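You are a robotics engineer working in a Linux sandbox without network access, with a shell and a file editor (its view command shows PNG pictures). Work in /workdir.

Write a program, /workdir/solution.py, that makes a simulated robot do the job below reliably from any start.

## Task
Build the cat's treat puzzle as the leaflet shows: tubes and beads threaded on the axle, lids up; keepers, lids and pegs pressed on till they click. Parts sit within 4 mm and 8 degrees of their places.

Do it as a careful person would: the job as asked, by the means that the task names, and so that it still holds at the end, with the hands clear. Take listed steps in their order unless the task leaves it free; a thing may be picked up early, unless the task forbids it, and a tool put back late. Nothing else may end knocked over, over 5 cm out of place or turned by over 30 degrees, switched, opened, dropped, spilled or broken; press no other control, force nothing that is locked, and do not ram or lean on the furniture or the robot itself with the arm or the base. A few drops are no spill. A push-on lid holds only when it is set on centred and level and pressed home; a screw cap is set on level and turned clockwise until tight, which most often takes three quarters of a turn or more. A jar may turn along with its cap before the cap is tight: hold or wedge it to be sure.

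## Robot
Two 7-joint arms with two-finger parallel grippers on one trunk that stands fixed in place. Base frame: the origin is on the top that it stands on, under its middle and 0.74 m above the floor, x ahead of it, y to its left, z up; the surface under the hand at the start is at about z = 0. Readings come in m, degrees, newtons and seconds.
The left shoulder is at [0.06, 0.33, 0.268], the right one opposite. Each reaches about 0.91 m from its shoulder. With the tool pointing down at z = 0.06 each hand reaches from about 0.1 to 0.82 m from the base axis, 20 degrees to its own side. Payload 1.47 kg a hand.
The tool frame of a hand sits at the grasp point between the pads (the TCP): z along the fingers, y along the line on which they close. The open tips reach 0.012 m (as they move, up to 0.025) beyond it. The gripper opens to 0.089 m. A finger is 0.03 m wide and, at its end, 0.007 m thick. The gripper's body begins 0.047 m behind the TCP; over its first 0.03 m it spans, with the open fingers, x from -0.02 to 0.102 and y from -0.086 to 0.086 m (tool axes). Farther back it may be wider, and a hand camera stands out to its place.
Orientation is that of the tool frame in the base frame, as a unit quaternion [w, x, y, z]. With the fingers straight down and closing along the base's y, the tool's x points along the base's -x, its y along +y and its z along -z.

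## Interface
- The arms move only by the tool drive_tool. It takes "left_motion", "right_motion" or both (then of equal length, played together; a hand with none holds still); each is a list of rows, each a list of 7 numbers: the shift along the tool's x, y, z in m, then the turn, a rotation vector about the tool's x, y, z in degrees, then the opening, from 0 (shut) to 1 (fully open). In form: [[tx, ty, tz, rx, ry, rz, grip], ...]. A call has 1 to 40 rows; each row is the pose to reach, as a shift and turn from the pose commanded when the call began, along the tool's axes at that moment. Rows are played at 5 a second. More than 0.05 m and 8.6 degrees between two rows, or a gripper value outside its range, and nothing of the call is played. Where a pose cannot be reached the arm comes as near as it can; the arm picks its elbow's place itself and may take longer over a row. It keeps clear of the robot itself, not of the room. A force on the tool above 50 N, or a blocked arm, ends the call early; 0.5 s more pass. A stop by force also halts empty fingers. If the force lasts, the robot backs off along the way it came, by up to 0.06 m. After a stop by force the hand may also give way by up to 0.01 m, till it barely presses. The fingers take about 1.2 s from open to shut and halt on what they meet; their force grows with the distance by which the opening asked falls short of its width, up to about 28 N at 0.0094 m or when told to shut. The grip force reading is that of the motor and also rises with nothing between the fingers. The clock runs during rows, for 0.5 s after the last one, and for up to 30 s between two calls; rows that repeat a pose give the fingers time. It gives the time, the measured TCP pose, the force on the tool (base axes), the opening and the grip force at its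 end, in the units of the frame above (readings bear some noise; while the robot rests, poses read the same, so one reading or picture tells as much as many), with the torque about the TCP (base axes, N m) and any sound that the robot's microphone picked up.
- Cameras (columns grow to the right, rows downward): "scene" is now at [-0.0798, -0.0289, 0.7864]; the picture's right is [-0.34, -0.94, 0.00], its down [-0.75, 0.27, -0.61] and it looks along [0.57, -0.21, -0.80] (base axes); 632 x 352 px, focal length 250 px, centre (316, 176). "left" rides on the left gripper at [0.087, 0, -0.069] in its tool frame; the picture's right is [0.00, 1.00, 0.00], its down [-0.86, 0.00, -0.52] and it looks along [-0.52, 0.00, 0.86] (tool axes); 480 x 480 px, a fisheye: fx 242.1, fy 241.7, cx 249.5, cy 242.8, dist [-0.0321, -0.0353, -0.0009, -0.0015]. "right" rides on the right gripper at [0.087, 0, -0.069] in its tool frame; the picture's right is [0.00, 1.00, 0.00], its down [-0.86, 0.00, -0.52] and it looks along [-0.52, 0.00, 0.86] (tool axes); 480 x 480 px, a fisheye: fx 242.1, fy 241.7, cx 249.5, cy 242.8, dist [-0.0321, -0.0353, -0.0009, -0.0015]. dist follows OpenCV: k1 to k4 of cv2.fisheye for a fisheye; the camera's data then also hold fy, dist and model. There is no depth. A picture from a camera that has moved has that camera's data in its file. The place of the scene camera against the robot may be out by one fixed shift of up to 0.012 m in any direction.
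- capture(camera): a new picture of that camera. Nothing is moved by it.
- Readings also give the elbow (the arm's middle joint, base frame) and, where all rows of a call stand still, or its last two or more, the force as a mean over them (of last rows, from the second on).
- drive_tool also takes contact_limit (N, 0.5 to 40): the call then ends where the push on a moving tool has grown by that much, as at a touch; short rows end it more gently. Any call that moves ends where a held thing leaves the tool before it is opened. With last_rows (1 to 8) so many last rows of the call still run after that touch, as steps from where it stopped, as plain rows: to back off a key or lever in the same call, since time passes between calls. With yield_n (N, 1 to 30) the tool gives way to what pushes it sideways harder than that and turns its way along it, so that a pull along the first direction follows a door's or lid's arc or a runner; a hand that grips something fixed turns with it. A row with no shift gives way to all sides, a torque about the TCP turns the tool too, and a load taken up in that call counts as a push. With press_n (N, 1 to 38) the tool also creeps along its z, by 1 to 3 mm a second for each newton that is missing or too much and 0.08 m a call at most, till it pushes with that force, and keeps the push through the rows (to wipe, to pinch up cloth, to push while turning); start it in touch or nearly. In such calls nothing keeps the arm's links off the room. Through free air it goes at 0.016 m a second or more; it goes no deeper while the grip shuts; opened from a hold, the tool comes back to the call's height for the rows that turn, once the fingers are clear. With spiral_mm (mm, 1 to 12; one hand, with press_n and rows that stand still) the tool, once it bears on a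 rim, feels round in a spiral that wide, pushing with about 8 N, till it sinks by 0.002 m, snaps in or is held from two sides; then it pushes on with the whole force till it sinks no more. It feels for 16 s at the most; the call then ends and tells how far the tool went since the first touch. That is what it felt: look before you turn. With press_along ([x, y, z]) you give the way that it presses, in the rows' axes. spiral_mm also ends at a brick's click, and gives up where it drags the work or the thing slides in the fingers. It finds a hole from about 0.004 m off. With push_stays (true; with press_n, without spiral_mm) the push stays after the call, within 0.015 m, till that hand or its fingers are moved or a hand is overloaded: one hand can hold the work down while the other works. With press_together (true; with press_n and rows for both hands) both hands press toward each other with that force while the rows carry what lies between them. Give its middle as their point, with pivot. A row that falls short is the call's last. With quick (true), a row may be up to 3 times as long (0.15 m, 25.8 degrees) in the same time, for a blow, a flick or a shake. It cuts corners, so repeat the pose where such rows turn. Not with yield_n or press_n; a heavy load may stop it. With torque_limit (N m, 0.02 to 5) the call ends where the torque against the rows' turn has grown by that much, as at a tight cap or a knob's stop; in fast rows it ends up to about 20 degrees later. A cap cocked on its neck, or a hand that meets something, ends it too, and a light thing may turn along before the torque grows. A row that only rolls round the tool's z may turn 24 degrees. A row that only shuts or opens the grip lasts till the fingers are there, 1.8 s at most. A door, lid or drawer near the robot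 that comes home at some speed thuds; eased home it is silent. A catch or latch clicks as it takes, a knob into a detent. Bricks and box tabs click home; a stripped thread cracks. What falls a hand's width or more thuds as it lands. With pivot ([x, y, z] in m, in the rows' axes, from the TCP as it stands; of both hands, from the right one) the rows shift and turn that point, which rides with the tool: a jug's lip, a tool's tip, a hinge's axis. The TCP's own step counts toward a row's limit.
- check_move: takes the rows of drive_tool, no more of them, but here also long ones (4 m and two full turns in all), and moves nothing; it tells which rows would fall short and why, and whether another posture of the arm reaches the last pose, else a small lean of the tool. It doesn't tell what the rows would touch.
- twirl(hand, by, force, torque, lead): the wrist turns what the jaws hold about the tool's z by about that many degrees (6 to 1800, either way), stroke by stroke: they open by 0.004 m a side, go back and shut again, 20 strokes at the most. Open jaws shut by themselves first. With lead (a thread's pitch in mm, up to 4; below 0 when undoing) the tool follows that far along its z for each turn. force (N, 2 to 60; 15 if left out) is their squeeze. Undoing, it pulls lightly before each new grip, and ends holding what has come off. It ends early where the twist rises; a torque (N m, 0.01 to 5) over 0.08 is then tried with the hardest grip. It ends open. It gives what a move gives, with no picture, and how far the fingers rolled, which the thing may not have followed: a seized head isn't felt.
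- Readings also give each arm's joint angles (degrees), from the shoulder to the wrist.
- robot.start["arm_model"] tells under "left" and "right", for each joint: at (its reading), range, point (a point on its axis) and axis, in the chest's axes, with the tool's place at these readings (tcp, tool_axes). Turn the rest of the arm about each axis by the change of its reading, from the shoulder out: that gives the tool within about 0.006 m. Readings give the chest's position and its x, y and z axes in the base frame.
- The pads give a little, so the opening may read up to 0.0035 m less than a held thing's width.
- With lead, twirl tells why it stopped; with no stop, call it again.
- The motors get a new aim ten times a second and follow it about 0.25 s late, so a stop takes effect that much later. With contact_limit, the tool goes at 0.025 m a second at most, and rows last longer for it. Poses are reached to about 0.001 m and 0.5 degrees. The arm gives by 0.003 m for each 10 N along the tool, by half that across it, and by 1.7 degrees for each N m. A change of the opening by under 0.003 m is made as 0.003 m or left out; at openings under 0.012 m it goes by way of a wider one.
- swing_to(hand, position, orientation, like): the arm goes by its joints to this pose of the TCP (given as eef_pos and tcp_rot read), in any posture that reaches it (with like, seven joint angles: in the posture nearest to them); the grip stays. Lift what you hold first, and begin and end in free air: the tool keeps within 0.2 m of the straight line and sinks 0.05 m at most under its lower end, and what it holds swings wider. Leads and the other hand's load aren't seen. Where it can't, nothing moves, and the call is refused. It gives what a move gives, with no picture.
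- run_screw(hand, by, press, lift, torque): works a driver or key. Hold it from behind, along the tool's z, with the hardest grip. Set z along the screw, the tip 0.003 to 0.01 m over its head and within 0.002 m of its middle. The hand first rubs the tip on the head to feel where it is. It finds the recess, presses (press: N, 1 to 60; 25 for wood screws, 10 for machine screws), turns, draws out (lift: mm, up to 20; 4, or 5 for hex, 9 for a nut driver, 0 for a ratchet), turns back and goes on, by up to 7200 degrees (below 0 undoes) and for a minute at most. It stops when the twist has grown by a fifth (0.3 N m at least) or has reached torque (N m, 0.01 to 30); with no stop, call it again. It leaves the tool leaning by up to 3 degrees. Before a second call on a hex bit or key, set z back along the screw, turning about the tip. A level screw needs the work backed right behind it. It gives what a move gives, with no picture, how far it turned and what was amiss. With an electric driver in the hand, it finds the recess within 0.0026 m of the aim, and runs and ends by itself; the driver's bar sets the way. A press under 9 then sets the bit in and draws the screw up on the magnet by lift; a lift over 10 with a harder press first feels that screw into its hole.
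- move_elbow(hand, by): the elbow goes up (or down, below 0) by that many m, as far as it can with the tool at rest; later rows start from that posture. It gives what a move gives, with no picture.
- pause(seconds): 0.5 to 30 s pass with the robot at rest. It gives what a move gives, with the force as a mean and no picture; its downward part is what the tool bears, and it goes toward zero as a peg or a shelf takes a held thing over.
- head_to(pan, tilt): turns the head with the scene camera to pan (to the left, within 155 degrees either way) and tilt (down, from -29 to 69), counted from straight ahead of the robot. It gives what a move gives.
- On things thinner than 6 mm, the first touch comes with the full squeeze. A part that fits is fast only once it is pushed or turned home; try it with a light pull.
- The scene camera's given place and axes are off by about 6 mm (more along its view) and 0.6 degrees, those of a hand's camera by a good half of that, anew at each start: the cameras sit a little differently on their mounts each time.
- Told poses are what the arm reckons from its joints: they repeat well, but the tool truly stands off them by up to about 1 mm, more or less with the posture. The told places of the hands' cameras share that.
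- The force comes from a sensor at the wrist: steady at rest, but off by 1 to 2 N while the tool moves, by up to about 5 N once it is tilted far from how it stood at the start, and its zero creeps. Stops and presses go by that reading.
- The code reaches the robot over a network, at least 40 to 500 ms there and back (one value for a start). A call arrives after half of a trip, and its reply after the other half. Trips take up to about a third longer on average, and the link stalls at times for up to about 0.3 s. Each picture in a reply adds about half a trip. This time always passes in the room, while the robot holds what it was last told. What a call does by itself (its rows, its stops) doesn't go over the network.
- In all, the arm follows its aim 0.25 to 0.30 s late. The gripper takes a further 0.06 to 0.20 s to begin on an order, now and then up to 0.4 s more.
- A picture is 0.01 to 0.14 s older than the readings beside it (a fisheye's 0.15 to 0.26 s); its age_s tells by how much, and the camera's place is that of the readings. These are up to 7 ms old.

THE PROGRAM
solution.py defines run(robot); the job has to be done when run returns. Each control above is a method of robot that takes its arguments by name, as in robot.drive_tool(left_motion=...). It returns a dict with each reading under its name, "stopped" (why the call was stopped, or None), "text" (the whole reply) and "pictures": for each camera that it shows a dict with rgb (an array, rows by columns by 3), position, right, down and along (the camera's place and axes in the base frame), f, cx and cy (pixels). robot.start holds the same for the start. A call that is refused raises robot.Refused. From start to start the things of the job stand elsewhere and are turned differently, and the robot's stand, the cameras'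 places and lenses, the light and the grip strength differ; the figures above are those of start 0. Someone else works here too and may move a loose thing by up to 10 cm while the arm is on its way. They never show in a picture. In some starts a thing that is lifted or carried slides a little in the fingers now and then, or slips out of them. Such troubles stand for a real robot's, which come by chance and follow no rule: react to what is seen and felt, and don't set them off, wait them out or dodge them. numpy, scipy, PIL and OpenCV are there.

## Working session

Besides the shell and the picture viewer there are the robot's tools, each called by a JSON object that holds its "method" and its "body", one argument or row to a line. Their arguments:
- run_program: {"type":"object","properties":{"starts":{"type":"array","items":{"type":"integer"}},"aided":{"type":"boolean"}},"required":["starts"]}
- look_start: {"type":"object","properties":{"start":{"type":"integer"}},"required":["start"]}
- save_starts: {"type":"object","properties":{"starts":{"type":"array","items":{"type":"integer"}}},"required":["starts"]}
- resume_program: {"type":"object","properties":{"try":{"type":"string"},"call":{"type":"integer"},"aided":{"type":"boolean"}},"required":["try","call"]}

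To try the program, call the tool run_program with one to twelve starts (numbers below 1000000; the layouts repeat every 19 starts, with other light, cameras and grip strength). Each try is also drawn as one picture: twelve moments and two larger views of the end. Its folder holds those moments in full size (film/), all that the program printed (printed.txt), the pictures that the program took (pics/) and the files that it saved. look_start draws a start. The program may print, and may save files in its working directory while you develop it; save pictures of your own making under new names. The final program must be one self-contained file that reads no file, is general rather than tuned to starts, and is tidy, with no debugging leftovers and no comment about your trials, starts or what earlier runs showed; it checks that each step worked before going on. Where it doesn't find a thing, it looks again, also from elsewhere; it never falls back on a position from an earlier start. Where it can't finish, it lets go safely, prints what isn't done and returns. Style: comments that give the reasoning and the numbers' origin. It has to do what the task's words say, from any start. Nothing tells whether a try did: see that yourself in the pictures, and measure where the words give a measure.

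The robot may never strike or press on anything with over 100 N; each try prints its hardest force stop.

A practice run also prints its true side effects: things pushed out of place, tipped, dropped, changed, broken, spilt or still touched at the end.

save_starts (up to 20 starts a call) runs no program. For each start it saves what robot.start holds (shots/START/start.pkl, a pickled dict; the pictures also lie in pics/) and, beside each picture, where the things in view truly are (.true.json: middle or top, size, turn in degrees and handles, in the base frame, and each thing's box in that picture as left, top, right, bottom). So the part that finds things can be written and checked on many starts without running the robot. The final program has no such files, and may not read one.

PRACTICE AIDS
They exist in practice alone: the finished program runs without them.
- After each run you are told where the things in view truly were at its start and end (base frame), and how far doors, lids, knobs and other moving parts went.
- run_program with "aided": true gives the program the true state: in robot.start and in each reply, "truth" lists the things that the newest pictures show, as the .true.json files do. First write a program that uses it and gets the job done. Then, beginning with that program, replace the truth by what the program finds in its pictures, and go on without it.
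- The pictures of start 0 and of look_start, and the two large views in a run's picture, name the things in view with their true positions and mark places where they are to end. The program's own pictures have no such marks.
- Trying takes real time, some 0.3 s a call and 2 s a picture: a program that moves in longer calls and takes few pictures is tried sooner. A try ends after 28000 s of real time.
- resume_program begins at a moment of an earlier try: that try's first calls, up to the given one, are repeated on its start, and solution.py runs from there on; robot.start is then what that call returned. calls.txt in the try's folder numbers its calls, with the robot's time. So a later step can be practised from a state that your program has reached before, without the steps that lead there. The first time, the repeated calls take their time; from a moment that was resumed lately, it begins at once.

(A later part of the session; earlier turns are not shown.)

```bash
cd /workdir/dev && sed -n 720,1011p job.py
```

```text
        """Only from its cradles, with 35 mm standing out, can the axle be taken by its very end.
        One that lies otherwise is laid back first, 6 mm further out than it was, by a hold with room at both places."""
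        axle = self.axle
        if not axle.known:
            self.survey(self.left, axle.pose.p, [axle])
        rests = axle.home.inverse() * axle.pose * np.array([(-0.07, 0, 0), (0.07, 0, 0)])
        if abs(rests[:, 1]).max() > 0.004 or abs(rests[0, 0] + 0.08) > 0.02:
            axle.part, axle.pose = STRAY_AXLE, axle.pose.shifted(axle.part.line - STRAY_AXLE.line)
            cradled, plans = axle.home * Pose(AXLE.line - STRAY_AXLE.line - 0.006 * X), []
            for along, hand in product((40, -35, 20, -20, 0, -100, 104), self.free_hands(axle)):
                hold, points = STRAY_AXLE.hold(0, 0).shifted(along * MM * X), self.surroundings(hand, axle)
                here, there = (self.room(hand, pose * hold, 0.019, 0.01, points) for pose in (axle.pose, cradled))
                plans.append((min(here, there + 0.005, 0.003), hand, hold))
            _, hand, hold = max(plans, key=lambda plan: plan[0])
            self.pick(hand, axle, [hold])
            self.set_down(hand, cradled)
        axle.part, axle.pose = AXLE, standing([*axle.pose.p[:2], MAT], axle.pose.yaw)

    def present_axle(self):
        """The left hand holds the axle by its last 24 mm, just above the tubes' bores. Its tip starts 2 mm higher,
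        since it droops in the grip until it rests in the first tube."""
        left, line = self.left, self.bench * Pose(HUB + 0.0026 * Z, turn(Y, 0.5)) * AXLE_TIP.inverse()
        if not left.load:
            self.cradle_axle()
            self.pick(left, self.axle, self.axle.holds(0))
            left.move(left.pose.shifted(0.03 * Z), step=0.008)
        self.travel(left, self.holding(left, line))
        try:
            self.sight_axle()
        except Mishap:
            # It has swivelled down in the fingers, so it is laid on the top and taken afresh.
            self.set_down(left, standing([*line.p[:2], TOP], line.yaw))
            self.axle.known = False
            raise
        left.move(self.holding(left, line), step=0.003)

    def thread(self, free):
        """Push the right hand's load on until free of the axle shows behind it."""
        hand, thing, tip = self.right, self.right.load, self.axle_tip()
        bore, length = BORES[thing.part]
        way, rise = tip.R[:, 0], tip.R[2, 0]

        def at(depth, offset=(0, 0)):
            """The hand's pose with the load's front this far on."""
            middle = tip * (depth - length / 2, *offset)
            middle[2] = max(tip.p[2] + offset[1] + rise * max(depth - length / 2, 0), bore.p[2] + 0.0003)
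            return self.holding(hand, standing(middle, tip.yaw) * bore.inverse())
        self.travel(hand, at(-0.018))
        self.check_load(hand, self.look(hand))
        hand.move(at(-0.011), step=0.003)
        hand.move(at(-0.004), step=0.003)
        idle = hand.force
        # Pressing and sliding at once would drag the tip along, so each try is a straight peck.
        for offset in FEEL * 0.0018:
            hand.steer(at(-0.003, offset))
            for depth in (0.002, 0.0045, 0.007):
                hand.steer(at(depth, offset))
                blocked = (idle - hand.force) @ way > 3
                if blocked:
                    hand.steer(at(-0.003, offset))
                    break
            if not blocked:
                break
        else:
            raise Mishap(f"the {thing.part.name} doesn't go on the axle")
        jams = 0
        for depth in np.linspace(0.007, length + free, int((length + free) / 0.008) + 1)[1:]:
            push = tip.R.T @ (hand.force - idle)
            offset = offset + 0.25 * MM * push[1:]
            # Sliding takes 6 N at most. A part that is held askew jams, but squares itself once the fingers let it.
            if push[0] < -8:
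                jams += 1
                hand.steer(hand.pose)
                hand.grip(thing.part.width + 0.004)
                hand.grip(0)
            if jams > 3:
                hand.steer(at(-0.018, offset))
                raise Mishap(f"the {thing.part.name} jams on the axle")
            hand.steer(at(depth, offset))
        hand.steer(hand.pose)
        self.let_go(hand, spare=0.012)
        self.threaded.append(thing)
        # It has shoved the others along.
        front = -np.inf
        for ahead in self.threaded[::-1]:
            bore, length = BORES[ahead.part]
            back = (tip.inverse() * (ahead.pose * bore.p))[0] - length / 2
            ahead.pose = ahead.pose.shifted(max(0, front - back) * self.bench.R[:, 0])
            front = max(front, back) + length
        if thing.part in TUBES:
            thing.pose = standing([*thing.pose.p[:2], TOP], tip.yaw)

    def thread_tube(self, part, free):
        """The tube is first stood on the bench, in line with the axle and 22 mm short of its tip."""
        thing, ready = self.loose(part)[0], self.bench * Pose((-0.05, 0, 0))
        self.stand_up(thing)
        if np.linalg.norm(thing.pose.p - ready.p) > 0.012 or abs(wrap(thing.pose.yaw - ready.yaw, 180)) > 15:
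            hand = self.right if self.left.load else self.left
            self.take(hand, thing, ready.yaw, (0, -15, -30, -40))
            self.set_down(hand, ready)
        if not self.threaded:
            self.present_axle()
        views = self.sight_axle()
        pose, match = likeliest(refine(part.patches, views, standing(thing.pose.p, thing.pose.yaw + by), (4, 4, 0, 0, 0, 8))
                                for by in (0, -10, 10))
        if match > 0.7:
            thing.pose = pose
        self.pick(self.right, thing, thing.holds(ready.yaw, (-20,))[:1])
        self.right.move(self.right.pose.shifted(0.002 * Z))
        self.thread(free)

    def thread_bead(self):
        """Taken with the hand leaning by 45 degrees one way and held leaning the other way, its bore lies level."""
        thing = self.loose(BEAD)[0]
        self.sight_axle()
        self.find_again(thing)
        self.take(self.right, thing, self.bench.yaw - (180 if thing.part is BEAD else 0))
        self.thread(0.026)

    def advance_axle(self):
        """Push the axle 33 mm further through its parts, to make room for the last tube."""
        self.bench = self.bench * Pose((-0.033, 0, 0))
        self.left.move(self.left.pose.shifted(-0.033 * self.bench.R[:, 0]), step=0.003)

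    def centre_axle(self):
        """The parts take 206 of the axle's 235 mm. The right hand holds them back while the left one
        shifts its grip by 14.5 mm and pushes the axle on until as much stands out at either end."""
        left, last, along = self.left, self.threaded[-1], self.bench.R[:, 0]
        # Let go, the axle lies 1 mm below the middle of the bores.
        lying = standing([*self.axle.pose.p[:2], (HUB - AXLE.line)[2] - 0.001], self.axle.pose.yaw)
        grasp = lying * AXLE.hold(0, *AXLE.pitches).shifted(-0.0145 * X)

        def lacking():
            return 0.0145 + 0.028 - (self.axle_tip().inverse() * last.pose.p)[0]
        self.pick(self.right, last, last.holds(self.bench.yaw, (-20,))[:1])
        if not left.load:
            self.travel(left, grasp.shifted(0.025 * along))
        if not left.is_at(grasp, 0.004):
            left.load = None
            left.grip(0.02)
            left.move(grasp, step=0.004)
            left.grip(0)
            left.load, left.in_hand = self.axle, left.pose.inverse() * lying
        left.move(left.pose.shifted(-lacking() * along), step=0.003)
        self.let_go(self.right, spare=0.012)
        self.sight_axle()
        if abs(lacking()) > 0.002:
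            raise Mishap("the axle doesn't stand out evenly")

    def free_axle(self):
        """From here on the axle and its parts count as one."""
        left, away = self.left, 0.015 * self.bench.R[:, 0]
        self.train.pose = self.train.home = standing([*self.axle.pose.p[:2], TOP], self.axle_tip().yaw)
        self.train.known = True
        for thing in self.threaded + [self.axle]:
            thing.known = False
        left.load = None
        left.grip(0.03)
        left.move(left.pose.shifted(away), left.pose.shifted(away + 0.1 * Z), step=0.02)

    def hang_axle(self):
        seat = Pose(SOCKET[1] * Y + (AXLE_HEIGHT - 0.0005) * Z - HUB)
        if not self.train.known:
            self.track_down(self.train)
            self.space_tubes(0.075)
        self.take(self.right, self.train, self.bench.yaw)
        # The tubes hang 64 mm below the axle, so the base is first checked while they are still above the uprights.
        self.carry_over(seat, 0.07)
        self.lower(seat, 0.024, 0.005)
        self.settle(self.train, seat)

    def measure_tubes(self, hand):
        """Their places along the axle, whether that hangs in the uprights or lies in the tubes on the top."""
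        train = self.train
        if train.seat:
            views = [self.look(hand, looking(train.pose * (HUB - 0.03 * Y), 0.2, self.base.pose.yaw - 90))]
            self.check_base(hand, views[0])
        else:
            views = self.examine(train)
        for (part, place), patch in zip(TUBES.items(), TRAIN.patches):
            pose, match = likeliest(refine([patch], views, train.pose * Pose(out * place * X), (4, 0.5, 0.5, 3, 0, 0),
                                           train.pose * Pose(HUB)) for out in np.arange(0, 0.04, 0.01))
            if match < 0.4:
                raise Mishap(f"the {part.name} is not to be seen on the axle")
            self.tube_places[part] = 0.075 * place + (train.pose.inverse() * (pose * HUB))[0]

    def space_tubes(self, pitch):
        """Slide the tube that is furthest from its place, until all are within 2 mm."""
        train = self.train
        hand = self.right if train.seat else self.free_hands(train)[0]
        for _ in range(5):
            self.measure_tubes(hand)
            part = max(TUBES, key=lambda part: abs(TUBES[part] * pitch - self.tube_places[part]))
            by = TUBES[part] * pitch - self.tube_places[part]
            if abs(by) < 0.002:
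                return
            thing = Thing(part, train.pose * Pose(self.tube_places[part] * X))
            grasps = [tool(thing.pose.p + 0.075 * Z, thing.pose.yaw + half) for half in (0, 180)]
            grasp, hand.opening = min(grasps, key=lambda grasp: abs(hand.roll(grasp) - 20)), 0.058
            self.travel(hand, grasp.shifted(0.06 * Z))
            self.close_on(hand, thing, grasp)
            hand.steer(hand.aim.shifted(by * train.pose.R[:, 0]))
            self.let_go(hand)
        raise Mishap("the tubes don't stay in their places")

    # ------------------------------------------------------------ the leaflet's steps

    def put_back(self, hand):
        """Take the hand clear of what it was doing. What it has to set down for that is looked at afresh."""
        thing = hand.load
        if thing is self.axle and self.threaded:
            # Pushed on until its middle lies between the tubes, it stays balanced on them.
            middle = np.mean([tube.pose.p for tube in self.threaded if tube.part in TUBES], 0)
            hand.move(hand.pose.shifted(self.bench.R[:, 0] * ((middle - thing.pose.p) @ self.bench.R[:, 0])), step=0.004)
            return self.free_axle()
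        if thing in self.threaded:
            return self.let_go(hand, spare=0.012)
        if hand.pose.p[2] < 0.22:
            hand.follow([hand.pose.shifted(0.05 * Z)], step=0.01)
        if thing:
            self.set_down(hand, thing.taken_from)
            thing.known = False

    def inspect(self):
        """A last look at the whole puzzle, from before either end of the axle."""
        hand, base = self.right, self.base.pose
        views = [self.look(hand, hand.nearest(looking(base * (x, 0, 0.05), 0.25, base.yaw - 90))) for x in (0.07, -0.07)]
        self.check_base(hand, views[1])
        for thing in filter(lambda thing: thing.seat and thing is not self.train, self.kit):
            pose, match = likeliest(thing.part.check(view, thing.pose) for view in views)
            if match < 0.3 or np.linalg.norm(pose.p - thing.pose.p) > 0.005:
                raise Mishap(f"the {thing.part.name} doesn't show in its place")

    def retire(self):
        for hand in self.right, self.left:
            self.put_back(hand)
            self.travel(hand, hand.rest)

    def attempt(self, step, *args):
        """Whether the step worked within ten goes. Each starts with empty hands, but for the axle being threaded.
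        A refused call or a fit that breaks down counts as a mishap too, so that the hands always let go safely."""
        for again in range(10):
            try:
                for hand in (self.right, self.left) if again else ():
                    if not (hand.load and hand.load.part is AXLE):
                        self.put_back(hand)
                step(*args)
                return True
            except Exception as mishap:
                print(f"{step.__name__}: {mishap}")
        return False

    def set_out(self, hand, around, things):
        if not hand.mount.any():
            self.calibrate(hand)
        self.survey(hand, around, things)

    def steps(self):
        """The work in the leaflet's order. The axle is threaded from the purple end, so that orange ends up at its tip."""
        return [("finding the parts on the right", self.set_out, self.right, RIGHT_SIDE, self.kit[:len(RIGHT_KIT)]),
                ("finding the parts on the left", self.set_out, self.left, LEFT_SIDE, self.kit[len(RIGHT_KIT):-1]),
                ("finding room to thread", self.lay_out_bench),
                ("first upright", self.fit_upright),
                ("second upright", self.fit_upright),
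                ("purple tube", self.thread_tube, PURPLE, 0.045),
                ("first bead", self.thread_bead),
                ("green tube", self.thread_tube, GREEN, 0.045),
                ("second bead", self.thread_bead),
                ("pushing the axle on", self.advance_axle),
                ("orange tube", self.thread_tube, ORANGE, 0.003),
                ("centring the axle", self.centre_axle),
                ("letting go of the axle", self.free_axle),
                ("hanging the axle", self.hang_axle),
                ("spacing the tubes", self.space_tubes, TUBE_PITCH),
                ("first keeper", self.fit_keeper, -1),
                ("second keeper", self.fit_keeper, 1),
                *((f"lid on the {part.name}", self.fit_lid, part) for part in (ORANGE, GREEN, PURPLE)),
                *((f"peg {number}", self.fit_peg, stud) for number, stud in enumerate(STUDS, 1)),
                ("cup", self.fit_cup),
                ("finding all parts in their places at the end", self.inspect)]


def run(robot):
    job = Job(robot)
    for hand in job.left, job.right:
        job.attempt(hand.swing, hand.rest)
    steps = job.steps()
    while steps and job.attempt(*steps[0][1:]):
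        steps.pop(0)
    if not job.attempt(job.retire):
        print("The hands are not clear.")
    print("Not done: " + ", ".join(step[0] for step in steps) if steps else "The puzzle is built.")
```

```bash
cd /workdir/dev && cat parts.py; cat mk.sh; tail -60 ../runs/065_start1000/calls.txt | cut -c1-160
```

```text
# ---------------------------------------------------------------- the kit
# Sizes in mm, as measured on the parts. A part's origin is the middle of its foot, z up; the fingers close along y.

TOP, MAT, PLATE_TOP = LEVELS = 0.0, 0.008, 0.015
WOOD, TEAL = tint(26, 20, 0.15, 0.3), tint(175, 22, 0.12, 0.28)


class Part:
    """A kind of part in one way of resting. It looks the same when turned by period degrees (0: by any angle).
    The fingers hold it width wide, with the TCP at pinch (or as low as their tips allow) and at one of the pitches.
    It is seen by its patches, or by those in aslant when it leans."""

    def __init__(self, name, solids, patches, width=0, pinch=(0, 0, 0), pitches=(0, -15, -30), period=180):
        self.name, self.solids, self.patches, self.period = name, solids, patches, period
        self.width, self.pinch, self.pitches = width * MM, np.array(pinch) * MM, pitches
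        self.skin = thinned(np.vstack([solid.skin for solid in solids]), 0.004)
        self.height = max(solid.corners[:, 2].max() for solid in solids)
        self.kind, self.attitudes, self.aslant = self, [self], patches
        self.righted = self.tip = None

    def turned(self, R):
        """The part turned by R, and its old frame in the new one."""
        corners = np.vstack([solid.corners for solid in self.solids]) @ R.T
        tip = Pose(-corners.min(0) - np.ptp(corners, axis=0) * (0.5, 0.5, 0), R)
        return [solid.moved(tip) for solid in self.solids], tip

    def tipped(self, width, yaw=0, by=90, patches=None, period=360, **grip):
        """The part fallen over: turned by yaw, then tipped towards x. Tipping it back about y rights it."""
        solids, tip = self.turned(turn(Y, by) @ turn(Z, yaw))
        part = Part(self.name, solids, patches or [Patch(solids, self.patches[0].colour)], width, period=period, **grip)
        part.kind, part.righted, part.tip = self.kind, self, tip
        self.kind.attitudes.append(part)
        return part

    def find(self, views, around, radius, count, leaning):
        """Parts that rest this way at about the height of around, level or perhaps leaning on something,
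        in pictures from two sides: their poses and matches."""
        shapes = [standing(around[2] * Z, yaw) for yaw in range(0, self.period or 1, 15)]
        spin, found = 20 if self.period else 0, []

        def level(pose, z):
            return refine(self.patches, views, standing([*pose.p[:2], z], pose.yaw), (3, 3, 0, 0, 0, spin), reaches=(4, 2))
        for guess in search(self.patches[0], views, around, radius, shapes, count) + [Pose(around)]:
            pose, match = likeliest(refine(self.patches, views, standing(guess.p, guess.yaw + by), (4, 4, 5, 0, 0, spin))
                                    for by in range(0, self.period or 1, 20))
            fits = [level(pose, self.ground(views, pose))]
            if leaning and match > 0.25 and fits[0][1] < 0.85:
                middle = Pose(pose * self.patches[0].middle)
                leans = [np.eye(3)] + [turn(turn(Z, way) @ X, 25) for way in range(0, 360, 60)]
                pose, match = likeliest(refine(self.aslant, views, middle * Pose(R=lean) * middle.inverse() * pose,
                                               (4, 4, 6, 12, 12, spin), reaches=(7, 4, 3, 2)) for lean in leans)
                pose = pose.shifted(max(TOP - (pose * self.skin)[:, 2].min(), 0) * Z)
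                # Three more unknowns fit anything somewhat better, so that has to be by a good margin.
                fits += [(pose, match - 0.1), level(pose, min(LEVELS, key=lambda z: abs(z - pose.p[2])))]
            found.append(likeliest(fits))
        return found

    def ground(self, views, pose):
        """The height of what lies under it, told by the colour 5 mm around it."""
        a = np.radians(np.arange(0, 360, 10))
        ring = np.c_[np.cos(a), np.sin(a), 0 * a]
        ring *= np.minimum(self.skin.max(0) + 0.005, 0.07) / abs(ring).max(1)[:, None]
        colours = []
        for view in views:
            hidden = [solid.blocks(pose.inverse() * view.eye.p, ring) for solid in self.solids]
            colours += list(view.sample(view.project(standing([*pose.p[:2], MAT], pose.yaw) * ring))[~np.any(hidden, 0)])
        colours = np.array(colours or [(0, 0, 0)], np.float32)
        return TOP if WOOD(colours).mean() > 0.7 else PLATE_TOP if TEAL(colours).mean() > 0.5 else MAT

    def ledges(self, views, pose):
        """Points on the mats within 7 cm of it: what no view shows as wood, where it isn't in the way itself."""
        line = np.arange(-0.07, 0.071, 0.004)
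        places = np.stack(np.broadcast_arrays(pose.p[0] + line[:, None], pose.p[1] + line, MAT), -1)
        back, wood, seen = pose.inverse(), False, False
        for view in views:
            hidden = [solid.blocks(back * view.eye.p, back * places.reshape(-1, 3)) for solid in self.solids]
            free = cv2.dilate(np.any(hidden, 0).reshape(places.shape[:2]).astype(np.uint8), np.ones((3, 3))) == 0
            wood, seen = wood | free & (WOOD(view.sample(view.project(places))) > 0.3), seen | free
        return list(places[cv2.morphologyEx((seen & ~wood).astype(np.uint8), cv2.MORPH_OPEN, np.ones((3, 3))) > 0])

    def check(self, view, pose):
        """A resting part's pose and match in a picture from close by. The hand looks along a tube's hubs,
        which then don't stand out from it, so nothing tells how that is turned."""
        spin = 4 if self.period and self not in TUBES else 0
        return refine(self.patches, [view], pose, (4, 4, 0, 0, 0, spin), reaches=(9, 4, 2))

    def clear_of_floor(self, hold):
        """A pose of the hand in the part's frame, raised until the fingertips are 1.5 mm above the floor."""
        return hold.shifted(max(0, 0.0015 - (hold * fingertips(self.width))[:, 2].min()) * Z)

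    def hold(self, yaw, pitch):
        return self.clear_of_floor(tool(turn(Z, yaw if self.period < 360 else 0) @ self.pinch, yaw, pitch))

    def turning_holds(self):
        """Holds for righting it. Near the top the hand can lean by 30 degrees to the camera's side and by 70 to the
        other; so it takes the part leaning one way and sets it down leaning the other."""
        holds = [self.tip * self.clear_of_floor(self.tip.inverse() * self.hold(0, pitch)) for pitch in (30, 20)]
        return [standing((0, 0, 0), yaw) * hold for hold in holds for yaw in range(0, 360, self.period or 30)]


class Makeshift(Part):
    """A part just as it lies, for fingers that close on it across yaw."""

    def __init__(self, part, pose, yaw):
        solids, tip = part.turned(turn(Z, -yaw) @ pose.R)
        patches = [Patch([solid.moved(tip) for solid in patch.solids], patch.colour) for patch in part.aslant]
        super().__init__(part.name, solids, patches, period=360)
        self.kind, self.pose = part.kind, pose * tip.inverse()
        self.width = 2 * max(solid.corners[:, 1].max() for solid in solids)

    def rated_holds(self):
        """Holds in which both pads reach 3 mm past its widest spots, and those lie about opposite each other.
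        Each comes with a cost: for that skew, and for being shallow, off its middle or leaning."""
        points = np.vstack([solid.skin for solid in self.solids])
        spots = [points[side * points[:, 1] > self.width / 2 - 0.0006] for side in (-1, 1)]
        tips, deepest = fingertips(self.width), max(0.0015, self.height - 0.04)
        reach = max(points[:, 0].max() / MM - 10, 11)
        asides = np.linspace(-reach, reach, 2 * round(reach / 7) + 1)
        for yaw, pitch, aside, raised in product((0, 180), (0, -20, 20, -40), asides, (0, 4, 8, 12, 18)):
            ends = tool((0, 0, 0), yaw, pitch) * tips
            hold = tool((aside * MM - ends[:, 0].mean(), 0, deepest + raised * MM - ends[:, 2].min()), yaw, pitch)
            in_hand = [hold.inverse() * side for side in spots]
            a, b = (q[(abs(q[:, 0]) < 0.012) & (q[:, 2] < tips[0, 2] - 0.003), ::2] for q in in_hand)
            skew = cKDTree(a).query(b)[0].min() / self.width if len(a) and len(b) else np.inf
            if skew < 0.4:
                yield 100 * skew + raised + abs(aside) + abs(pitch) / 4, hold


class Rod(Part):
    """The axle, its line at height line above its origin. Steel mirrors the wood, so only its highlight stands out:
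    7 mm wide, 2.5 mm above its line, 2 mm short of its ends. The patch is that at the tip."""

    def __init__(self, line, **grip):
        tip = Patch([lathe([(80, 3.4), (115.5, 3.4)], 0, (0, 0, line + 2.5))], greyness,
                    covers=[lathe([(70, 7), (92, 7)], 0, (0, 0, line))])
        super().__init__("axle", [lathe([(-117.5, 5), (117.5, 5)], 0, (0, 0, line))], [tip], width=10, **grip)
        self.line = line * MM * Z

    def find(self, views, around, radius, count, leaning):
        pose, _ = trace(views, self.line + (*around[:2], MAT), radius, np.arange(-90, 90, 2.0), 0.003)
        pose.p[2] = self.ground(views, pose.shifted(-self.line)) + self.line[2]
        pose, match = trace(views, pose.p, 0.015, pose.yaw + np.arange(-2, 2.1, 0.4), 0.001)
        return [(pose.shifted(-self.line), match)]

    def check(self, view, pose):
        """Only the hand that leans over its end sees all of it, and so can tell its place along its length."""
        seen, match = trace([view], pose.p + self.line, 0.03, pose.yaw + np.arange(-2, 2.1, 0.25), 0.0007)
        if self is not AXLE:
            seen = seen * Pose(seen.inverse() * pose.p * X)
        return seen.shifted(-self.line), match


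def disc(axis, at, radius):
    return lathe([(0, radius), (0.1, radius)], axis, at)


def plain(name, solids, colour, **grip):
    return Part(name, solids, [Patch(solids, colour)], **grip)


def tube(x=0):
    """x runs along the hubs."""
    return [lathe([(0, 18.5), (3, 19.7), (88, 19.8)], at=(x, 0, 0)), lathe([(x - 28, 8.8), (x + 28, 8.8)], 0, HUB / MM)]


class Train(Part):
    """The axle with its tubes and beads pushed together, as one part. Its origin is the green tube's."""

    def __init__(self):
        tubes = {part: tube(75 * place) for part, place in TUBES.items()}
        solids = sum(tubes.values(), [lathe([(-117.5, 5), (117.5, 5)], 0, HUB / MM)])
        solids += [lathe([(x - 9.5, 9.2), (x + 9.5, 9.2)], 0, HUB / MM) for x in (-37.5, 37.5)]
        patches = [Patch(own, part.patches[0].colour, covers=[solid for solid in solids[1:] if solid not in own])
                   for part, own in tubes.items()]
        super().__init__("threaded axle", solids, patches, width=40, pinch=(0, 0, 60), pitches=(0,), period=360)

    def find(self, views, around, radius, count, leaning):
        """Tube by tube, since the outer ones may have been dragged apart."""
        green = likeliest(GREEN.find(views, around, radius, count, False))
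        orange, purple = (likeliest(part.find(views, green[0].p, 0.13, count, False)) for part in (ORANGE, PURPLE))
        x, y, _ = purple[0].p - orange[0].p
        return [(standing(green[0].p, np.degrees(np.arctan2(y, x))), (green[1] + orange[1] + purple[1]) / 3)]


HUB = np.array([0, 0, 64.4]) * MM
# Places on the base (mm), by the leaflet. The base's x runs along the axle, from the orange tube to the purple one.
SOCKET, AXLE_HEIGHT, TUBE_PITCH = np.array([115.5, 50, 15]) * MM, 0.125, 0.076
STUDS = np.array([(-120, -68, 15), (-72, -36, 15), (-24, -68, 15), (24, -36, 15)]) * MM
RING = np.array([100, -52, 15]) * MM
SOCKETS = [box((x - 12, x + 12), (26, 74), (15, 41)) for x in (-115.5, 115.5)]
KNOBS = [lathe([(0, 4), (9, 4)], at=stud / MM) for stud in STUDS]
KNOBS += [box((23, 27), (-3, 3), (0, 7)).moved(standing(RING, yaw)) for yaw in range(0, 360, 15)]
# The plate's sides fade into their shadow, so only its top face is traced.
BASE = Part("base", [slab(120, 70, [(0, 30), (15, 30)])] + SOCKETS + KNOBS,
            [Patch([slab(120, 70, [(13.6, 30), (15, 28.6)])], tealness, covers=SOCKETS)])
POST = box((-20, 20), (-8, 8), (0, 128))
UPRIGHT = Part("upright", [POST], [Patch([POST], whiteness, lit=8)], width=16, pinch=(0, 0, 100))
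KEEPER = plain("keeper", [box((-11.3, 11.3), (-23.3, 23.3), (0, 14.5))], blueness, width=47)
LID = Part("lid", [lathe([(0, 23), (13, 23)])],
           [Patch([lathe([(11.8, 23), (13, 23)])], whiteness),
            Patch([disc(2, (x, 0, 13), 4.6) for x in (-8.7, 8.7)], darkness)], width=46)
PEG = plain("peg", [lathe([(0, 9.85), (12, 10.45), (30, 9.5), (44, 6.4)])], tint(49, 13, 0.42, 0.58), width=21, period=0)
BEAD = plain("bead", [lathe([(0, 9.2), (19, 9.2)])], tint(1, 12, 0.28, 0.44),
             width=18.4, pinch=(-7, 0, 0), pitches=(-45,), period=0)
CUP = plain("cup", [lathe([(0, 21.2), (6, 21.2)]), lathe([(6, 21.2), (34.5, 28)])], pinkness,
            width=55.5, pinch=(0, 0, 31), period=0)
ORANGE, GREEN, PURPLE = (plain(name + " tube", tube(), colour, width=40, pinch=(0, 0, 60)) for name, colour in
                         (("orange", orangeness), ("green", tint(95, 28, 0.28, 0.44)), ("purple", purpleness)))
TUBES = {GREEN: 0, ORANGE: -1, PURPLE: 1}
TRAIN = Train()
AXLE = Rod(15, pinch=(-114, 0, 15), pitches=(-30,))
STRAY_AXLE = Rod(5)
STRAY_AXLE.kind = AXLE
AXLE.attitudes.append(STRAY_AXLE)
# What stays on the mats: the uprights' holders and the axle's cradles.
STANDS = {UPRIGHT: [box((-24, 24), (-12, 12), (0, 15))], AXLE: [box((x - 5, x + 5), (-9, 9), (0, 18)) for x in (-70, 70)]}

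# The ways in which a part may come to rest when it is dropped.
for _tube in TUBES:
    _tube.tipped(56, yaw=90, pinch=(20.4, 0, 20))
PEG.tipped(21)
CUP.tipped(55.5, by=79, pinch=(14, 0, 27)).tipped(55.5, by=101, period=0)
LID.tipped(46).tipped(46, period=180, patches=[
    LID.patches[0], Patch([disc(2, (x, 0, 6), 4.6) for x in (-8.7, 8.7)], darkness)])
for _lid in LID.attitudes:
    _lid.aslant = [Patch(_lid.solids, whiteness)] + _lid.patches[1:]
KEEPER.tipped(22.6, yaw=90)
UPRIGHT.tipped(16, pinch=(36, 0, 20))
# Down in the gap between the base and a mat, its sides are black with shade and only its face shows.
UPRIGHT.tipped(40, yaw=90, pinch=(36, 0, 0), patches=[Patch([box((-64, 64), (-20, 20), (14.5, 16))], whiteness)])
# On their heads, these two have the outline that they have on their feet; only a look at their tops tells.
UPENDED = {KEEPER: KEEPER.tipped(47).tipped(47, period=180),
           UPRIGHT: UPRIGHT.tipped(40, yaw=90, pinch=(36, 0, 0)).tipped(40, period=180, pinch=(0, 0, 100))}
for _part in UPENDED:
    _part.attitudes.remove(UPENDED[_part])
# A bead on its side is threaded as it lies.
LYING_BEAD = BEAD.tipped(18.4, period=180, pinch=(-7, 0, 0))
LYING_BEAD.righted = None

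# A frame at the axle's free end, x pointing back along it.
AXLE_TIP = Pose(AXLE.line + 0.1175 * X, turn(Z, 180))
# What is threaded: a frame in the middle of the bore, x along it, and the bore's length.
BORES = {**{part: (Pose(HUB), 0.056) for part in TUBES},
         BEAD: (Pose(0.0095 * Z, turn(Z, 180) @ turn(Y, 90)), 0.019), LYING_BEAD: (Pose(0.0092 * Z), 0.019)}
#!/bin/bash
# mk.sh [extra files]: dev build
cd /workdir/dev; cat core.py parts.py motion.py job.py dbg.py "$@" > ../solution.py; python -m py_compile ../solution.py && python -m pyflakes ../solution.py 2>/dev/null | head; wc -l ../solution.py
959 2114.3 s drive_tool
960 2115.8 s drive_tool
961 2117.2 s pause
962 2117.4 s capture
963 2119.2 s drive_tool
964 2122.2 s drive_tool
965 2124.8 s drive_tool
966 2126.9 s drive_tool
967 2130.8 s drive_tool
968 2131.9 s drive_tool
969 2133.3 s pause
970 2133.5 s capture
971 2135.6 s drive_tool
972 2136.9 s pause
973 2137.1 s capture
974 2145.7 s drive_tool
975 2147.0 s drive_tool
976 2148.4 s pause
977 2148.6 s capture
978 2150.9 s drive_tool
979 2152.2 s drive_tool
980 2153.6 s pause
981 2153.8 s capture
982 2161.5 s drive_tool
983 2162.6 s drive_tool
984 2165.4 s drive_tool
985 2167.9 s drive_tool
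986 2170.0 s drive_tool
987 2171.5 s drive_tool
988 2172.9 s pause
989 2173.1 s capture
990 2174.9 s drive_tool
991 2178.0 s drive_tool
992 2180.5 s drive_tool
993 2182.6 s drive_tool
994 2187.1 s drive_tool
995 2188.5 s pause
996 2188.6 s capture
997 2191.4 s drive_tool
998 2192.8 s pause
999 2193.0 s capture
1000 2202.1 s drive_tool
1001 2203.5 s drive_tool
1002 2204.8 s pause
1003 2205.0 s capture
1004 2207.3 s drive_tool
1005 2208.6 s drive_tool
1006 2209.9 s pause
1007 2210.1 s capture
1008 2218.0 s drive_tool
1009 2220.8 s drive_tool
1010 2223.3 s drive_tool
1011 2225.4 s drive_tool
1012 2226.9 s drive_tool
1013 2228.3 s pause
1014 2228.5 s capture
1015 2230.5 s drive_tool
1016 2233.5 s drive_tool
1017 2236.0 s drive_tool
1018 2238.1 s drive_tool
```

```bash
cd /workdir/dev && ls ../runs/065_start1000/pics | tail -16; cat core.py | sed -n 1,462p
```

```text
955_left.json
955_left.png
960_left.json
960_left.png
964_left.json
964_left.png
972_right.json
972_right.png
981_left.json
981_left.png
984_left.json
984_left.png
988_left.json
988_left.png
992_left.json
992_left.png
"""Builds the cat's treat puzzle in the leaflet's order: uprights, axle with tubes and beads, keepers, lids, pegs, cup.

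Seeing: each part is a few convex solids with a colour. Its pose is found by laying its outline on the edges in the
hand cameras' pictures, after each camera has been calibrated on the base.

Working: the left hand holds the axle level over the bare top while the right hand threads it. The right hand then
hangs it in the uprights and fits the other parts, the last millimetres by feel, pressing until it hears the click.

Checking: a part is looked at just before it is taken, and again in the fingers before it is fitted. A step that goes
wrong raises a Mishap and is begun afresh; what was moved or dropped is then searched for and stood up again.

Lengths are in m and angles in degrees, unless said otherwise.
"""
from functools import cached_property
from itertools import compress, product

import cv2
import numpy as np
from scipy.spatial import ConvexHull, cKDTree
from scipy.spatial.transform import Rotation

MM = 0.001
X, Y, Z = np.eye(3)


# ---------------------------------------------------------------- geometry

def turn(axis, degrees):
    return Rotation.from_rotvec(np.asarray(axis) * np.radians(degrees)).as_matrix()


def nearest_rotation(m):
    u, _, v = np.linalg.svd(m)
    return u @ v


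def wrap(degrees, period=360.0):
    return (degrees + period / 2) % period - period / 2


def unit(v):
    return v / np.linalg.norm(v, axis=-1, keepdims=True)


def thinned(points, spacing):
    cells = (points / spacing).round() @ (1, 1e3, 1e6)
    return points[np.sort(np.unique(cells, return_index=True)[1])]


class Relief:
    """Height of the highest of some points within 20 mm of each place, in cells of 5 mm round the robot."""

    def __init__(self, points, floor):
        heights = np.full((560, 560), floor, np.float32)
        np.maximum.at(heights, self.cells(points), points[:, 2])
        self.heights = cv2.dilate(heights, cv2.getStructuringElement(cv2.MORPH_ELLIPSE, (9, 9)))

    @staticmethod
    def cells(points):
        return tuple((points[..., k] / 0.005 + 280.5).astype(int) for k in (0, 1))

    def depth(self, points):
        return self.heights[self.cells(points)] - points[..., 2]


def cheapest_lanes(costs):
    """The lane to take at each station (row of costs), starting and ending in the middle one. Swerving costs extra."""
    lanes = np.arange(costs.shape[1])
    middle = len(lanes) // 2
    total, sources = np.where(lanes == middle, 0, np.inf), []
    for row in costs[1:]:
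        options = total[:, None] + row * (1 + 0.15 * (lanes - lanes[:, None]) ** 2)
        sources.append(options.argmin(0))
        total = options.min(0)
    way = [middle]
    for source in sources[::-1]:
        way.append(source[way[-1]])
    return np.array(way[::-1]) - middle, total[middle]


class Pose:
    """A rigid placement. a * b composes two; a * points places points."""

    def __init__(self, p=(0, 0, 0), R=np.eye(3)):
        self.p, self.R = np.array(p, float), np.array(R, float)

    def __mul__(self, other):
        if isinstance(other, Pose):
            return Pose(self.p + self.R @ other.p, self.R @ other.R)
        return np.asarray(other, float) @ self.R.T + self.p

    def inverse(self):
        return Pose(-self.R.T @ self.p, self.R.T)

    def shifted(self, by):
        return Pose(self.p + by, self.R)

    def nudged(self, six):
        """Shifted and turned (rotation vector, radians) in its own axes."""
        return self * Pose(six[:3], Rotation.from_rotvec(six[3:]).as_matrix())

    @property
    def yaw(self):
        return np.degrees(np.arctan2(self.R[1, 0], self.R[0, 0]))

    @property
    def tilt(self):
        return np.degrees(np.arccos(np.clip(self.R[2, 2], -1, 1)))


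def standing(p, yaw=0.0):
    return Pose(p, turn(Z, yaw))


class Solid:
    """A convex piece of a part, from its corner points in mm."""

    def __init__(self, corners):
        self.corners = np.array(corners, float) * MM
        hull = ConvexHull(self.corners)
        self.faces, self.triangles = hull.equations, hull.simplices
        self.planes = np.unique(self.faces.round(7), axis=0)
        edges = [(i, j, *np.delete(hull.simplices[i], k))
                 for i, beside in enumerate(hull.neighbors) for k, j in enumerate(beside)
                 if i < j and self.faces[i, :3] @ self.faces[j, :3] < 0.99999]
        self.edges = np.array(edges)

    @cached_property
    def skin(self):
        """Points on it, some 6 mm apart. Those on its corners and edges come first, so that thinning keeps them."""
        points = [self.corners]
        for a, b in self.corners[self.edges[:, 2:]]:
            points.append(np.linspace(a, b, int(np.linalg.norm(b - a) / 0.006) + 2))
        for a, b, c in self.corners[self.triangles]:
            count = int(np.linalg.norm([b - a, c - b, a - c], axis=1).max() / 0.006) + 1
            i, j = np.triu_indices(count + 1)
            points.append(a + np.outer(j / count, b - a) + np.outer(i / count, c - b))
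        return thinned(np.vstack(points), 0.003)

    def moved(self, pose):
        return Solid(pose * self.corners / MM)

    def rim(self, eye, spacing):
        """Points on the outline as seen from eye, and the way out of it at each."""
        facing = self.faces[:, :3] @ eye + self.faces[:, 3] > 0
        edges = self.edges[facing[self.edges[:, 0]] != facing[self.edges[:, 1]]]
        a, b = self.corners[edges[:, 2]], self.corners[edges[:, 3]]
        out = unit(np.cross(a - eye, b - a))
        out *= np.sign(((a - self.corners.mean(0)) * out).sum(1))[:, None]
        length = np.linalg.norm(b - a, axis=1)
        end = np.cumsum(length)
        at = np.arange(spacing / 2, length.sum(), spacing)
        i = np.searchsorted(end, at)
        return b[i] + (a - b)[i] * ((end[i] - at) / length[i])[:, None], out[i]

    def blocks(self, eye, points, reach=np.inf):
        """Which lines of sight from eye through points meet the solid (reach 1: before the point)."""
        height = self.planes[:, :3] @ eye + self.planes[:, 3]
        rate = (points - eye) @ self.planes[:, :3].T + 1e-12
        t = -height / rate
        enter = np.where(rate < 0, t, 0).max(1, initial=0)
        leave = np.where(rate > 0, t, reach).min(1, initial=reach)
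        return enter < leave

    def distance(self, points):
        """How far the points lie outside the solid, at least; below 0 inside it."""
        return (points @ self.planes[:, :3].T + self.planes[:, 3]).max(-1)


def box(x, y, z):
    return Solid([(a, b, c) for a in x for b in y for c in z])


def lathe(profile, axis=2, at=(0, 0, 0)):
    """A round solid from (place along the axis, radius) pairs."""
    a = np.radians(np.arange(0, 360, 10))
    rings = np.vstack([np.c_[r * np.cos(a), r * np.sin(a), np.full(len(a), h)] for h, r in profile])
    return Solid(np.roll(rings, axis - 2, axis=1) + at)


def slab(x, y, profile):
    """A plate with rounded corners, centred at plus and minus x and y, from (height, radius) pairs."""
    a = np.radians(np.linspace(0, 90, 10))
    return Solid([(i * (x + r * c), j * (y + r * s), h)
                  for c, s in zip(np.cos(a), np.sin(a)) for i in (-1, 1) for j in (-1, 1) for h, r in profile])


# ---------------------------------------------------------------- pictures

TCP_FROM_CAMERA = np.array([0, 0.039, 0.104])


def colour_balance(rgb):
    """Gains that take a hand camera's cast and brightness out of its pictures, from one of the whole work.
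    The foot of it shows the hand's white body, which the wood's glow tints a little warm."""
    body = np.median(rgb[452:472, 200:280], (0, 1))
    return (1.03, 1, 0.96) / body * body[1] * 126 / rgb[100:380, 100:380, 1].mean()


class View:
    """A hand camera's fisheye picture. The camera is placed by the TCP's reading, from which its told place
    strays by a millimetre or two with the posture; mount corrects for how it sits on the hand."""

    def __init__(self, picture, hand, mount, balance):
        self.rgb = (picture["rgb"] * balance).astype(np.float32)
        axes = nearest_rotation(np.array([picture["right"], picture["down"], picture["along"]]).T)
        self.hand, self.told = hand, Pose(hand.p - axes @ TCP_FROM_CAMERA, axes)
        self.focal = np.array([picture["f"], picture["fy"]])
        self.centre = np.array([picture["cx"], picture["cy"]])
        self.lens = np.r_[picture["dist"][::-1], 1.0]
        self.mount = mount
        self.screens = []

    @property
    def eye(self):
        return self.told.nudged(self.mount)

    def project(self, points, eye=None):
        q = (eye or self.eye).inverse() * points
        side = np.hypot(q[..., 0], q[..., 1]) + 1e-12
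        angle = np.minimum(np.arctan2(side, q[..., 2]), 1.4)
        return q[..., :2] * (angle * np.polyval(self.lens, angle ** 2) / side)[..., None] * self.focal + self.centre

    def sample(self, pixels):
        p = pixels.astype(np.float32).reshape(len(pixels), -1, 2)
        return cv2.remap(self.rgb, p[..., 0], p[..., 1], cv2.INTER_LINEAR).reshape(*pixels.shape[:-1], 3)

    def shows(self, points, patch):
        """Which points lie inside the picture's circle, and not behind the hand or a part of another kind."""
        eye = self.eye
        pixels = self.project(points, eye)
        shown = (np.linalg.norm(pixels - self.centre, axis=1) < 232) & (abs(pixels - 239.5) < 235).all(1)
        for solids, pose, patches in self.screens:
            back = pose.inverse()
            for solid in () if patch in patches else solids:
                shown &= ~solid.blocks(back * eye.p, back * points, 1.0)
        return shown


def hsv(rgb):
    h = cv2.cvtColor(rgb.reshape(-1, 1, 3) / np.float32(255), cv2.COLOR_RGB2HSV).reshape(rgb.shape)
    return h[..., 0], h[..., 1], h[..., 2]


def ramp(x, low, high):
    return np.clip((x - low) / (high - low), 0, 1)


def tint(hue, spread, pale, deep):
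    """A soft test for a colour: hue within spread degrees, saturation from pale (0) to deep (1), not black."""
    def test(rgb):
        h, s, v = hsv(rgb)
        return ramp(abs(wrap(h - hue)), spread + 5, spread - 5) * ramp(s, pale, deep) * ramp(v, 0.05, 0.11)
    return test


def whiteness(rgb):
    """Rises by 1 from the grey mat to white plastic, which is about 1.7 times as bright in any light."""
    return np.log(np.maximum(rgb.min(-1), 50)) / np.log(1.7)


def magenta(rgb):
    """Red and blue against green, which neither the light's colour nor the wood's glow changes:
    about 0 for wood and mat, 0.3 for the pink cup, 0.5 to 1.2 for the purple tube."""
    r, g, b = np.moveaxis(rgb + 5, -1, 0)
    return np.log(r * b / g ** 2)


def pinkness(rgb):
    return ramp(magenta(rgb), -0.15, 0.45)


def purpleness(rgb):
    """The red beads are as high in magenta, but have no more blue than green."""
    return ramp(magenta(rgb), 0.1, 0.65) * ramp(rgb[..., 2] / (rgb[..., 1] + 5), 0.8, 1.1)


def blueness(rgb):
    """Rises by 1 from the mat to a keeper, and as much from wood to a keeper's side that is black with shade."""
    r, g, b = np.moveaxis(np.log(rgb + 8), -1, 0)
    return np.maximum(b - g - 2 * np.maximum(r - g - 0.2, 0), -0.3) / 0.45


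def orangeness(rgb):
    """Orange plastic has the hue of the wooden top, but is deeper and brighter: twice as much of both together."""
    h, s, v = hsv(rgb)
    return ramp(abs(wrap(h - 25)), 20, 10) * np.log(np.maximum(s * s * v / 0.08, 1)) / 0.8


def tealness(rgb):
    """0 for wood, mat and white, 1 to 2 for the base's top, a third of that for its sides."""
    return np.maximum(rgb[..., 1] - rgb[..., 0], 0) / 60


def darkness(rgb):
    return -np.log(np.maximum(rgb.max(-1), 15))


def greyness(rgb):
    """Rises by about 1 from the wooden top to steel, whatever the colour of the light."""
    return np.log((rgb[..., 2] + 10) / (rgb[..., 0] + 10)) / 0.6


class Patch:
    """Solids that stand out in a picture by a colour. Their outline is trusted only above the height lit
    and where the solids in covers don't hide it."""

    def __init__(self, solids, colour, lit=-np.inf, covers=()):
        self.solids, self.colour, self.lit, self.covers = solids, colour, lit * MM, covers
        self.corners = np.vstack([solid.corners for solid in solids])
        self.middle = (self.corners.min(0) + self.corners.max(0)) / 2

    def outline(self, view, pose):
        """Points of the outline in the part's frame, their pixels and the outward normals there."""
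        eye = pose.inverse() * view.eye.p
        spacing = 2.5 * np.linalg.norm(eye - self.middle) / view.focal[0]
        points, outs = [], []
        for solid in self.solids:
            p, out = solid.rim(eye, spacing)
            free = p[:, 2] > self.lit
            for other in self.solids:
                if other is not solid:
                    free &= ~other.blocks(eye, p + out * spacing * 0.4)
            for other in self.covers:
                free &= ~other.blocks(eye, p, 1.0)
            points.append(p[free])
            outs.append(out[free])
        points, outs = np.vstack(points), np.vstack(outs)
        shown = view.shows(pose * points, self)
        points, outs = points[shown], outs[shown]
        pixels = view.project(pose * points)
        along = view.project(pose * (points + 1e-4 * unit(np.cross(points - eye, outs)))) - pixels
        normals = unit(along[:, ::-1] * (1, -1))
        normals *= np.sign(((view.project(pose * (points + 1e-4 * outs)) - pixels) * normals).sum(1))[:, None]
        return points, pixels, normals

    def edges(self, view, pose, reach):
        """Where the picture shows the outline, searched reach pixels to either side of the model's."""
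        points, pixels, normals = self.outline(view, pose)
        if not len(points):
            return points, pixels, normals, 0
        steps = np.arange(-reach - 4, reach + 4.1, 0.5)
        line = pixels[:, None] + normals[:, None] * steps[:, None]
        aside = normals[:, None, ::-1] * (0.8, -0.8)
        strip = (view.sample(line - aside) + view.sample(line) + view.sample(line + aside)) / 3
        window = np.lib.stride_tricks.sliding_window_view
        own = window(self.colour(strip), 17, axis=1)
        colours = window(strip, 17, axis=1)
        change = np.linalg.norm(colours[..., 5:8].mean(-1) - colours[..., 9:12].mean(-1), axis=-1)
        drop = own[..., 3:7].mean(-1) - own[..., 10:14].mean(-1)
        merit = drop * np.sqrt(change) * (1 - 0.4 * (steps[8:-8] / reach) ** 2)
        rows, best = np.arange(len(points)), merit.argmax(1)
        # Blur mixes the colours of both sides; the edge lies where the mix is even.
        profile = colours[rows, best]
        inner, outer = profile[..., 3:6].mean(-1), profile[..., 11:14].mean(-1)
        span = inner - outer
        share = ((profile[..., 5:12] - outer[..., None]) * span[..., None]).sum(1) / ((span ** 2).sum(1)[:, None] + 1)
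        offset = steps[8:-8][best] + 0.5 * np.clip(share, -0.2, 1.2).sum(1) - 1.75
        seen = (drop[rows, best] > 0.3) & (np.linalg.norm(span, axis=1) > 12)
        return points[seen], (pixels + normals * offset[:, None])[seen], normals[seen], len(points)


def fit(arrange, count, reaches):
    """Lay outlines on the pictures' edges. arrange(u) gives (patch, view, pose) triples for count unknowns,
    each scaled so that 1 is a likely error. Returns u and the share of the outlines that then lies on edges."""
    u = np.zeros(count)
    for reach in reaches:
        found = [patch.edges(view, pose, reach) for patch, view, pose in arrange(u)]

        def misses(u):
            return np.concatenate([((view.project(pose * points) - pixels) * normals).sum(1)
                                   for (_, view, pose), (points, pixels, normals, _) in zip(arrange(u), found)])
        for _ in range(4):
            miss = misses(u)
            rates = np.array([misses(u + 1e-3 * e) - miss for e in np.eye(count)]) / 1e-3
            weighted = rates / (1 + (4 * miss / reach) ** 2)
            # Errors of 0.3 px that run alike along an edge: all points together count as some 30.
            doubt = 0.3 ** 2 * max(len(miss) / 30, 1)
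            u = u - np.linalg.solve(weighted @ rates.T + doubt * np.eye(count), weighted @ miss + doubt * u)
    return u, (abs(misses(u)) < 1).sum() / max(sum(edges[3] for edges in found), 12)


def likeliest(fits):
    """Of (pose, match) pairs."""
    return max(fits, key=lambda fitted: fitted[1])


def refine(patches, views, pose, slack, frame=None, reaches=(7, 3, 2)):
    """The pose that fits best and how well. slack: likely errors in mm and degrees along and about
    the axes of frame, by default the room's axes at the part's middle."""
    frame = frame or Pose(pose * patches[0].middle)
    ways = np.diag(np.r_[np.multiply(slack[:3], MM), np.radians(slack[3:])])[np.flatnonzero(slack)]
    within = frame.inverse() * pose

    def placed(u):
        return frame.nudged(u @ ways) * within

    def arrange(u):
        there = placed(u)
        return [(patch, view, there) for view in views for patch in patches]
    u, match = fit(arrange, len(ways), reaches)
    return placed(u), match


def search(patch, views, around, radius, shapes, count):
    """The count likeliest places within radius of around. shapes are poses at x = y = 0 to be tried.
    A place is likely where the part's colour fills its level cuts and stops outside them on all four sides."""
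    size = np.linalg.norm(np.ptp(patch.corners, axis=0))
    cell = np.clip(size / 50, 0.0015, 0.003)

    def grid(half, z):
        line = np.arange(-round(half / cell), round(half / cell) + 1) * cell
        return np.stack(np.broadcast_arrays(line[:, None], line, z), -1)
    middle = np.r_[around[:2], 0]
    places = grid(radius + size / 2, 0) + middle
    layers, best, choice = {}, np.full(places.shape[:2], -np.inf), np.zeros(places.shape[:2], int)
    for k, shape in enumerate(shapes):
        heights = (shape * np.maximum(patch.corners, (-1, -1, patch.lit)))[:, 2]
        contrasts = []
        for z in np.unique((heights.min() + np.ptp(heights) * np.array([0.2, 0.5, 0.8])).round(3)):
            if z not in layers:
                layers[z] = np.min([patch.colour(view.sample(view.project(places + z * Z))) for view in views], 0)
            cut = grid(size / 2 + 3 * cell, z)
            inside = np.any([solid.distance(shape.inverse() * cut) < 0 for solid in patch.solids], 0).astype(np.uint8)
            if inside.any():
                beside = cv2.dilate(inside, np.ones((5, 5))) > inside
                level = cut[..., :2] @ turn(Z, shape.yaw)[:2, :2]
                a, b = np.moveaxis(level / (abs(level[inside > 0]).max(0) + cell), -1, 0)
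                sides = [beside & side for side in (a >= abs(b), -a >= abs(b), b > abs(a), -b > abs(a))]
                contrasts.append([cv2.filter2D(layers[z], -1, inside / inside.sum() - side / max(side.sum(), 1))
                                  for side in sides])
        score = 1 - np.exp(-3 * np.mean(contrasts, 0)).mean(0)
        choice[score > best] = k
        best = np.maximum(best, score)
    peaks = (best == cv2.dilate(best, np.ones((9, 9)))) & (best > 0.1) & (np.linalg.norm(places - middle, axis=-1) < radius)
    order = np.argsort(-best[peaks])[:count]
    return [shapes[k].shifted(p) for k, p in zip(choice[peaks][order], places[peaks][order])]


def trace(views, around, radius, yaws, cell):
    """The axle by its highlight, a bright line 235 mm long at the height of around.
    Returns its pose and how well the line shows (about 1 for the axle, up to 0.6 for other bright edges)."""
    length, flank = int(0.235 / cell) | 1, round(0.0075 / cell)
    # The near end is to be gripped, so that the line stops there counts as well.
    weights = np.r_[-np.ones(flank), np.ones(length), np.zeros(flank)] / length
    reach, half = round(radius / cell), len(weights) // 2
    along, across = (np.arange(-reach - more, reach + more + 1) * cell for more in (half, flank))
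    level = np.stack(np.broadcast_arrays(along, across[:, None], 0.0), -1)
    best = None, -np.inf
    for yaw in yaws:
        places = standing(around, yaw) * level
        ridges = []
        for view in views:
            bright = cv2.blur(whiteness(view.sample(view.project(places))), (3, int(0.004 / cell) | 1))
            ridges.append(bright[flank:-flank] - np.maximum(bright[2 * flank:], bright[:-2 * flank]))
        # The cap keeps the brightest stretch from outvoting the dimmer ends. What one view alone shows counts a quarter.
        ridges = np.tanh(np.maximum(ridges, 0) / 0.35)
        score = cv2.filter2D(0.75 * ridges.min(0) + 0.25 * ridges.max(0), -1, weights[None])[:, half:-half]
        i, j = np.unravel_index(score.argmax(), score.shape)
        if score[i, j] > best[1]:
            best = standing(places[i + flank, j + half], yaw), score[i, j]
    return best
```

```bash
cd /workdir/dev && ls ../runs/065_start1000/pics/*.png | xargs -n1 basename | sort -n | tail -100 | tr '\n' ' '; cat > mm.py <<'E'
import sys, numpy as np
from PIL import Image, ImageDraw
run=sys.argv[1]; import glob
ims=[]
for n in sys.argv[2:]:
    f=glob.glob(f'/workdir/runs/{run}/pics/{int(n):03d}_*.png')[0]
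    im=Image.open(f).convert('RGB').resize((480,480)); ImageDraw.Draw(im).text((4,4),f.split('/')[-1],fill=(255,255,0)); ims.append(np.array(im))
while len(ims)%3: ims.append(ims[0]*0)
Image.fromarray(np.vstack([np.hstack(ims[i:i+3]) for i in range(0,len(ims),3)])).save('/workdir/v/a.png')
E
```

```text
476_right.png 487_right.png 491_right.png 499_right.png 507_right.png 510_right.png 518_right.png 531_right.png 545_right.png 550_right.png 556_right.png 560_right.png 563_right.png 566_right.png 569_right.png 572_right.png 576_right.png 579_right.png 582_right.png 585_right.png 588_right.png 592_right.png 595_right.png 603_right.png 606_right.png 611_right.png 615_right.png 620_right.png 626_right.png 630_right.png 635_right.png 640_right.png 660_right.png 666_right.png 670_right.png 675_right.png 681_right.png 686_right.png 704_right.png 711_right.png 737_left.png 752_right.png 759_left.png 762_left.png 766_left.png 770_left.png 778_right.png 785_left.png 788_left.png 793_left.png 797_left.png 802_right.png 809_right.png 825_left.png 840_right.png 846_left.png 849_left.png 853_left.png 857_left.png 866_right.png 873_left.png 876_left.png 880_left.png 884_left.png 891_right.png 898_left.png 901_left.png 905_left.png 909_left.png 917_right.png 926_left.png 929_left.png 933_left.png 937_left.png 944_right.png 952_left.png 955_left.png 960_left.png 964_left.png 972_right.png 981_left.png 984_left.png 988_left.png 992_left.png 1000_right.png 1009_left.png 1012_left.png 1016_left.png 1020_left.png 1027_right.png 1035_left.png 1038_left.png 1042_left.png 1046_left.png 1054_right.png 1062_left.png 1065_left.png 1069_left.png 1073_left.png 1080_right.png 
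```

```bash
cd /workdir/dev && python mm.py 065_start1000 737 752 802 825 840 853
```

```text
(no output)
```

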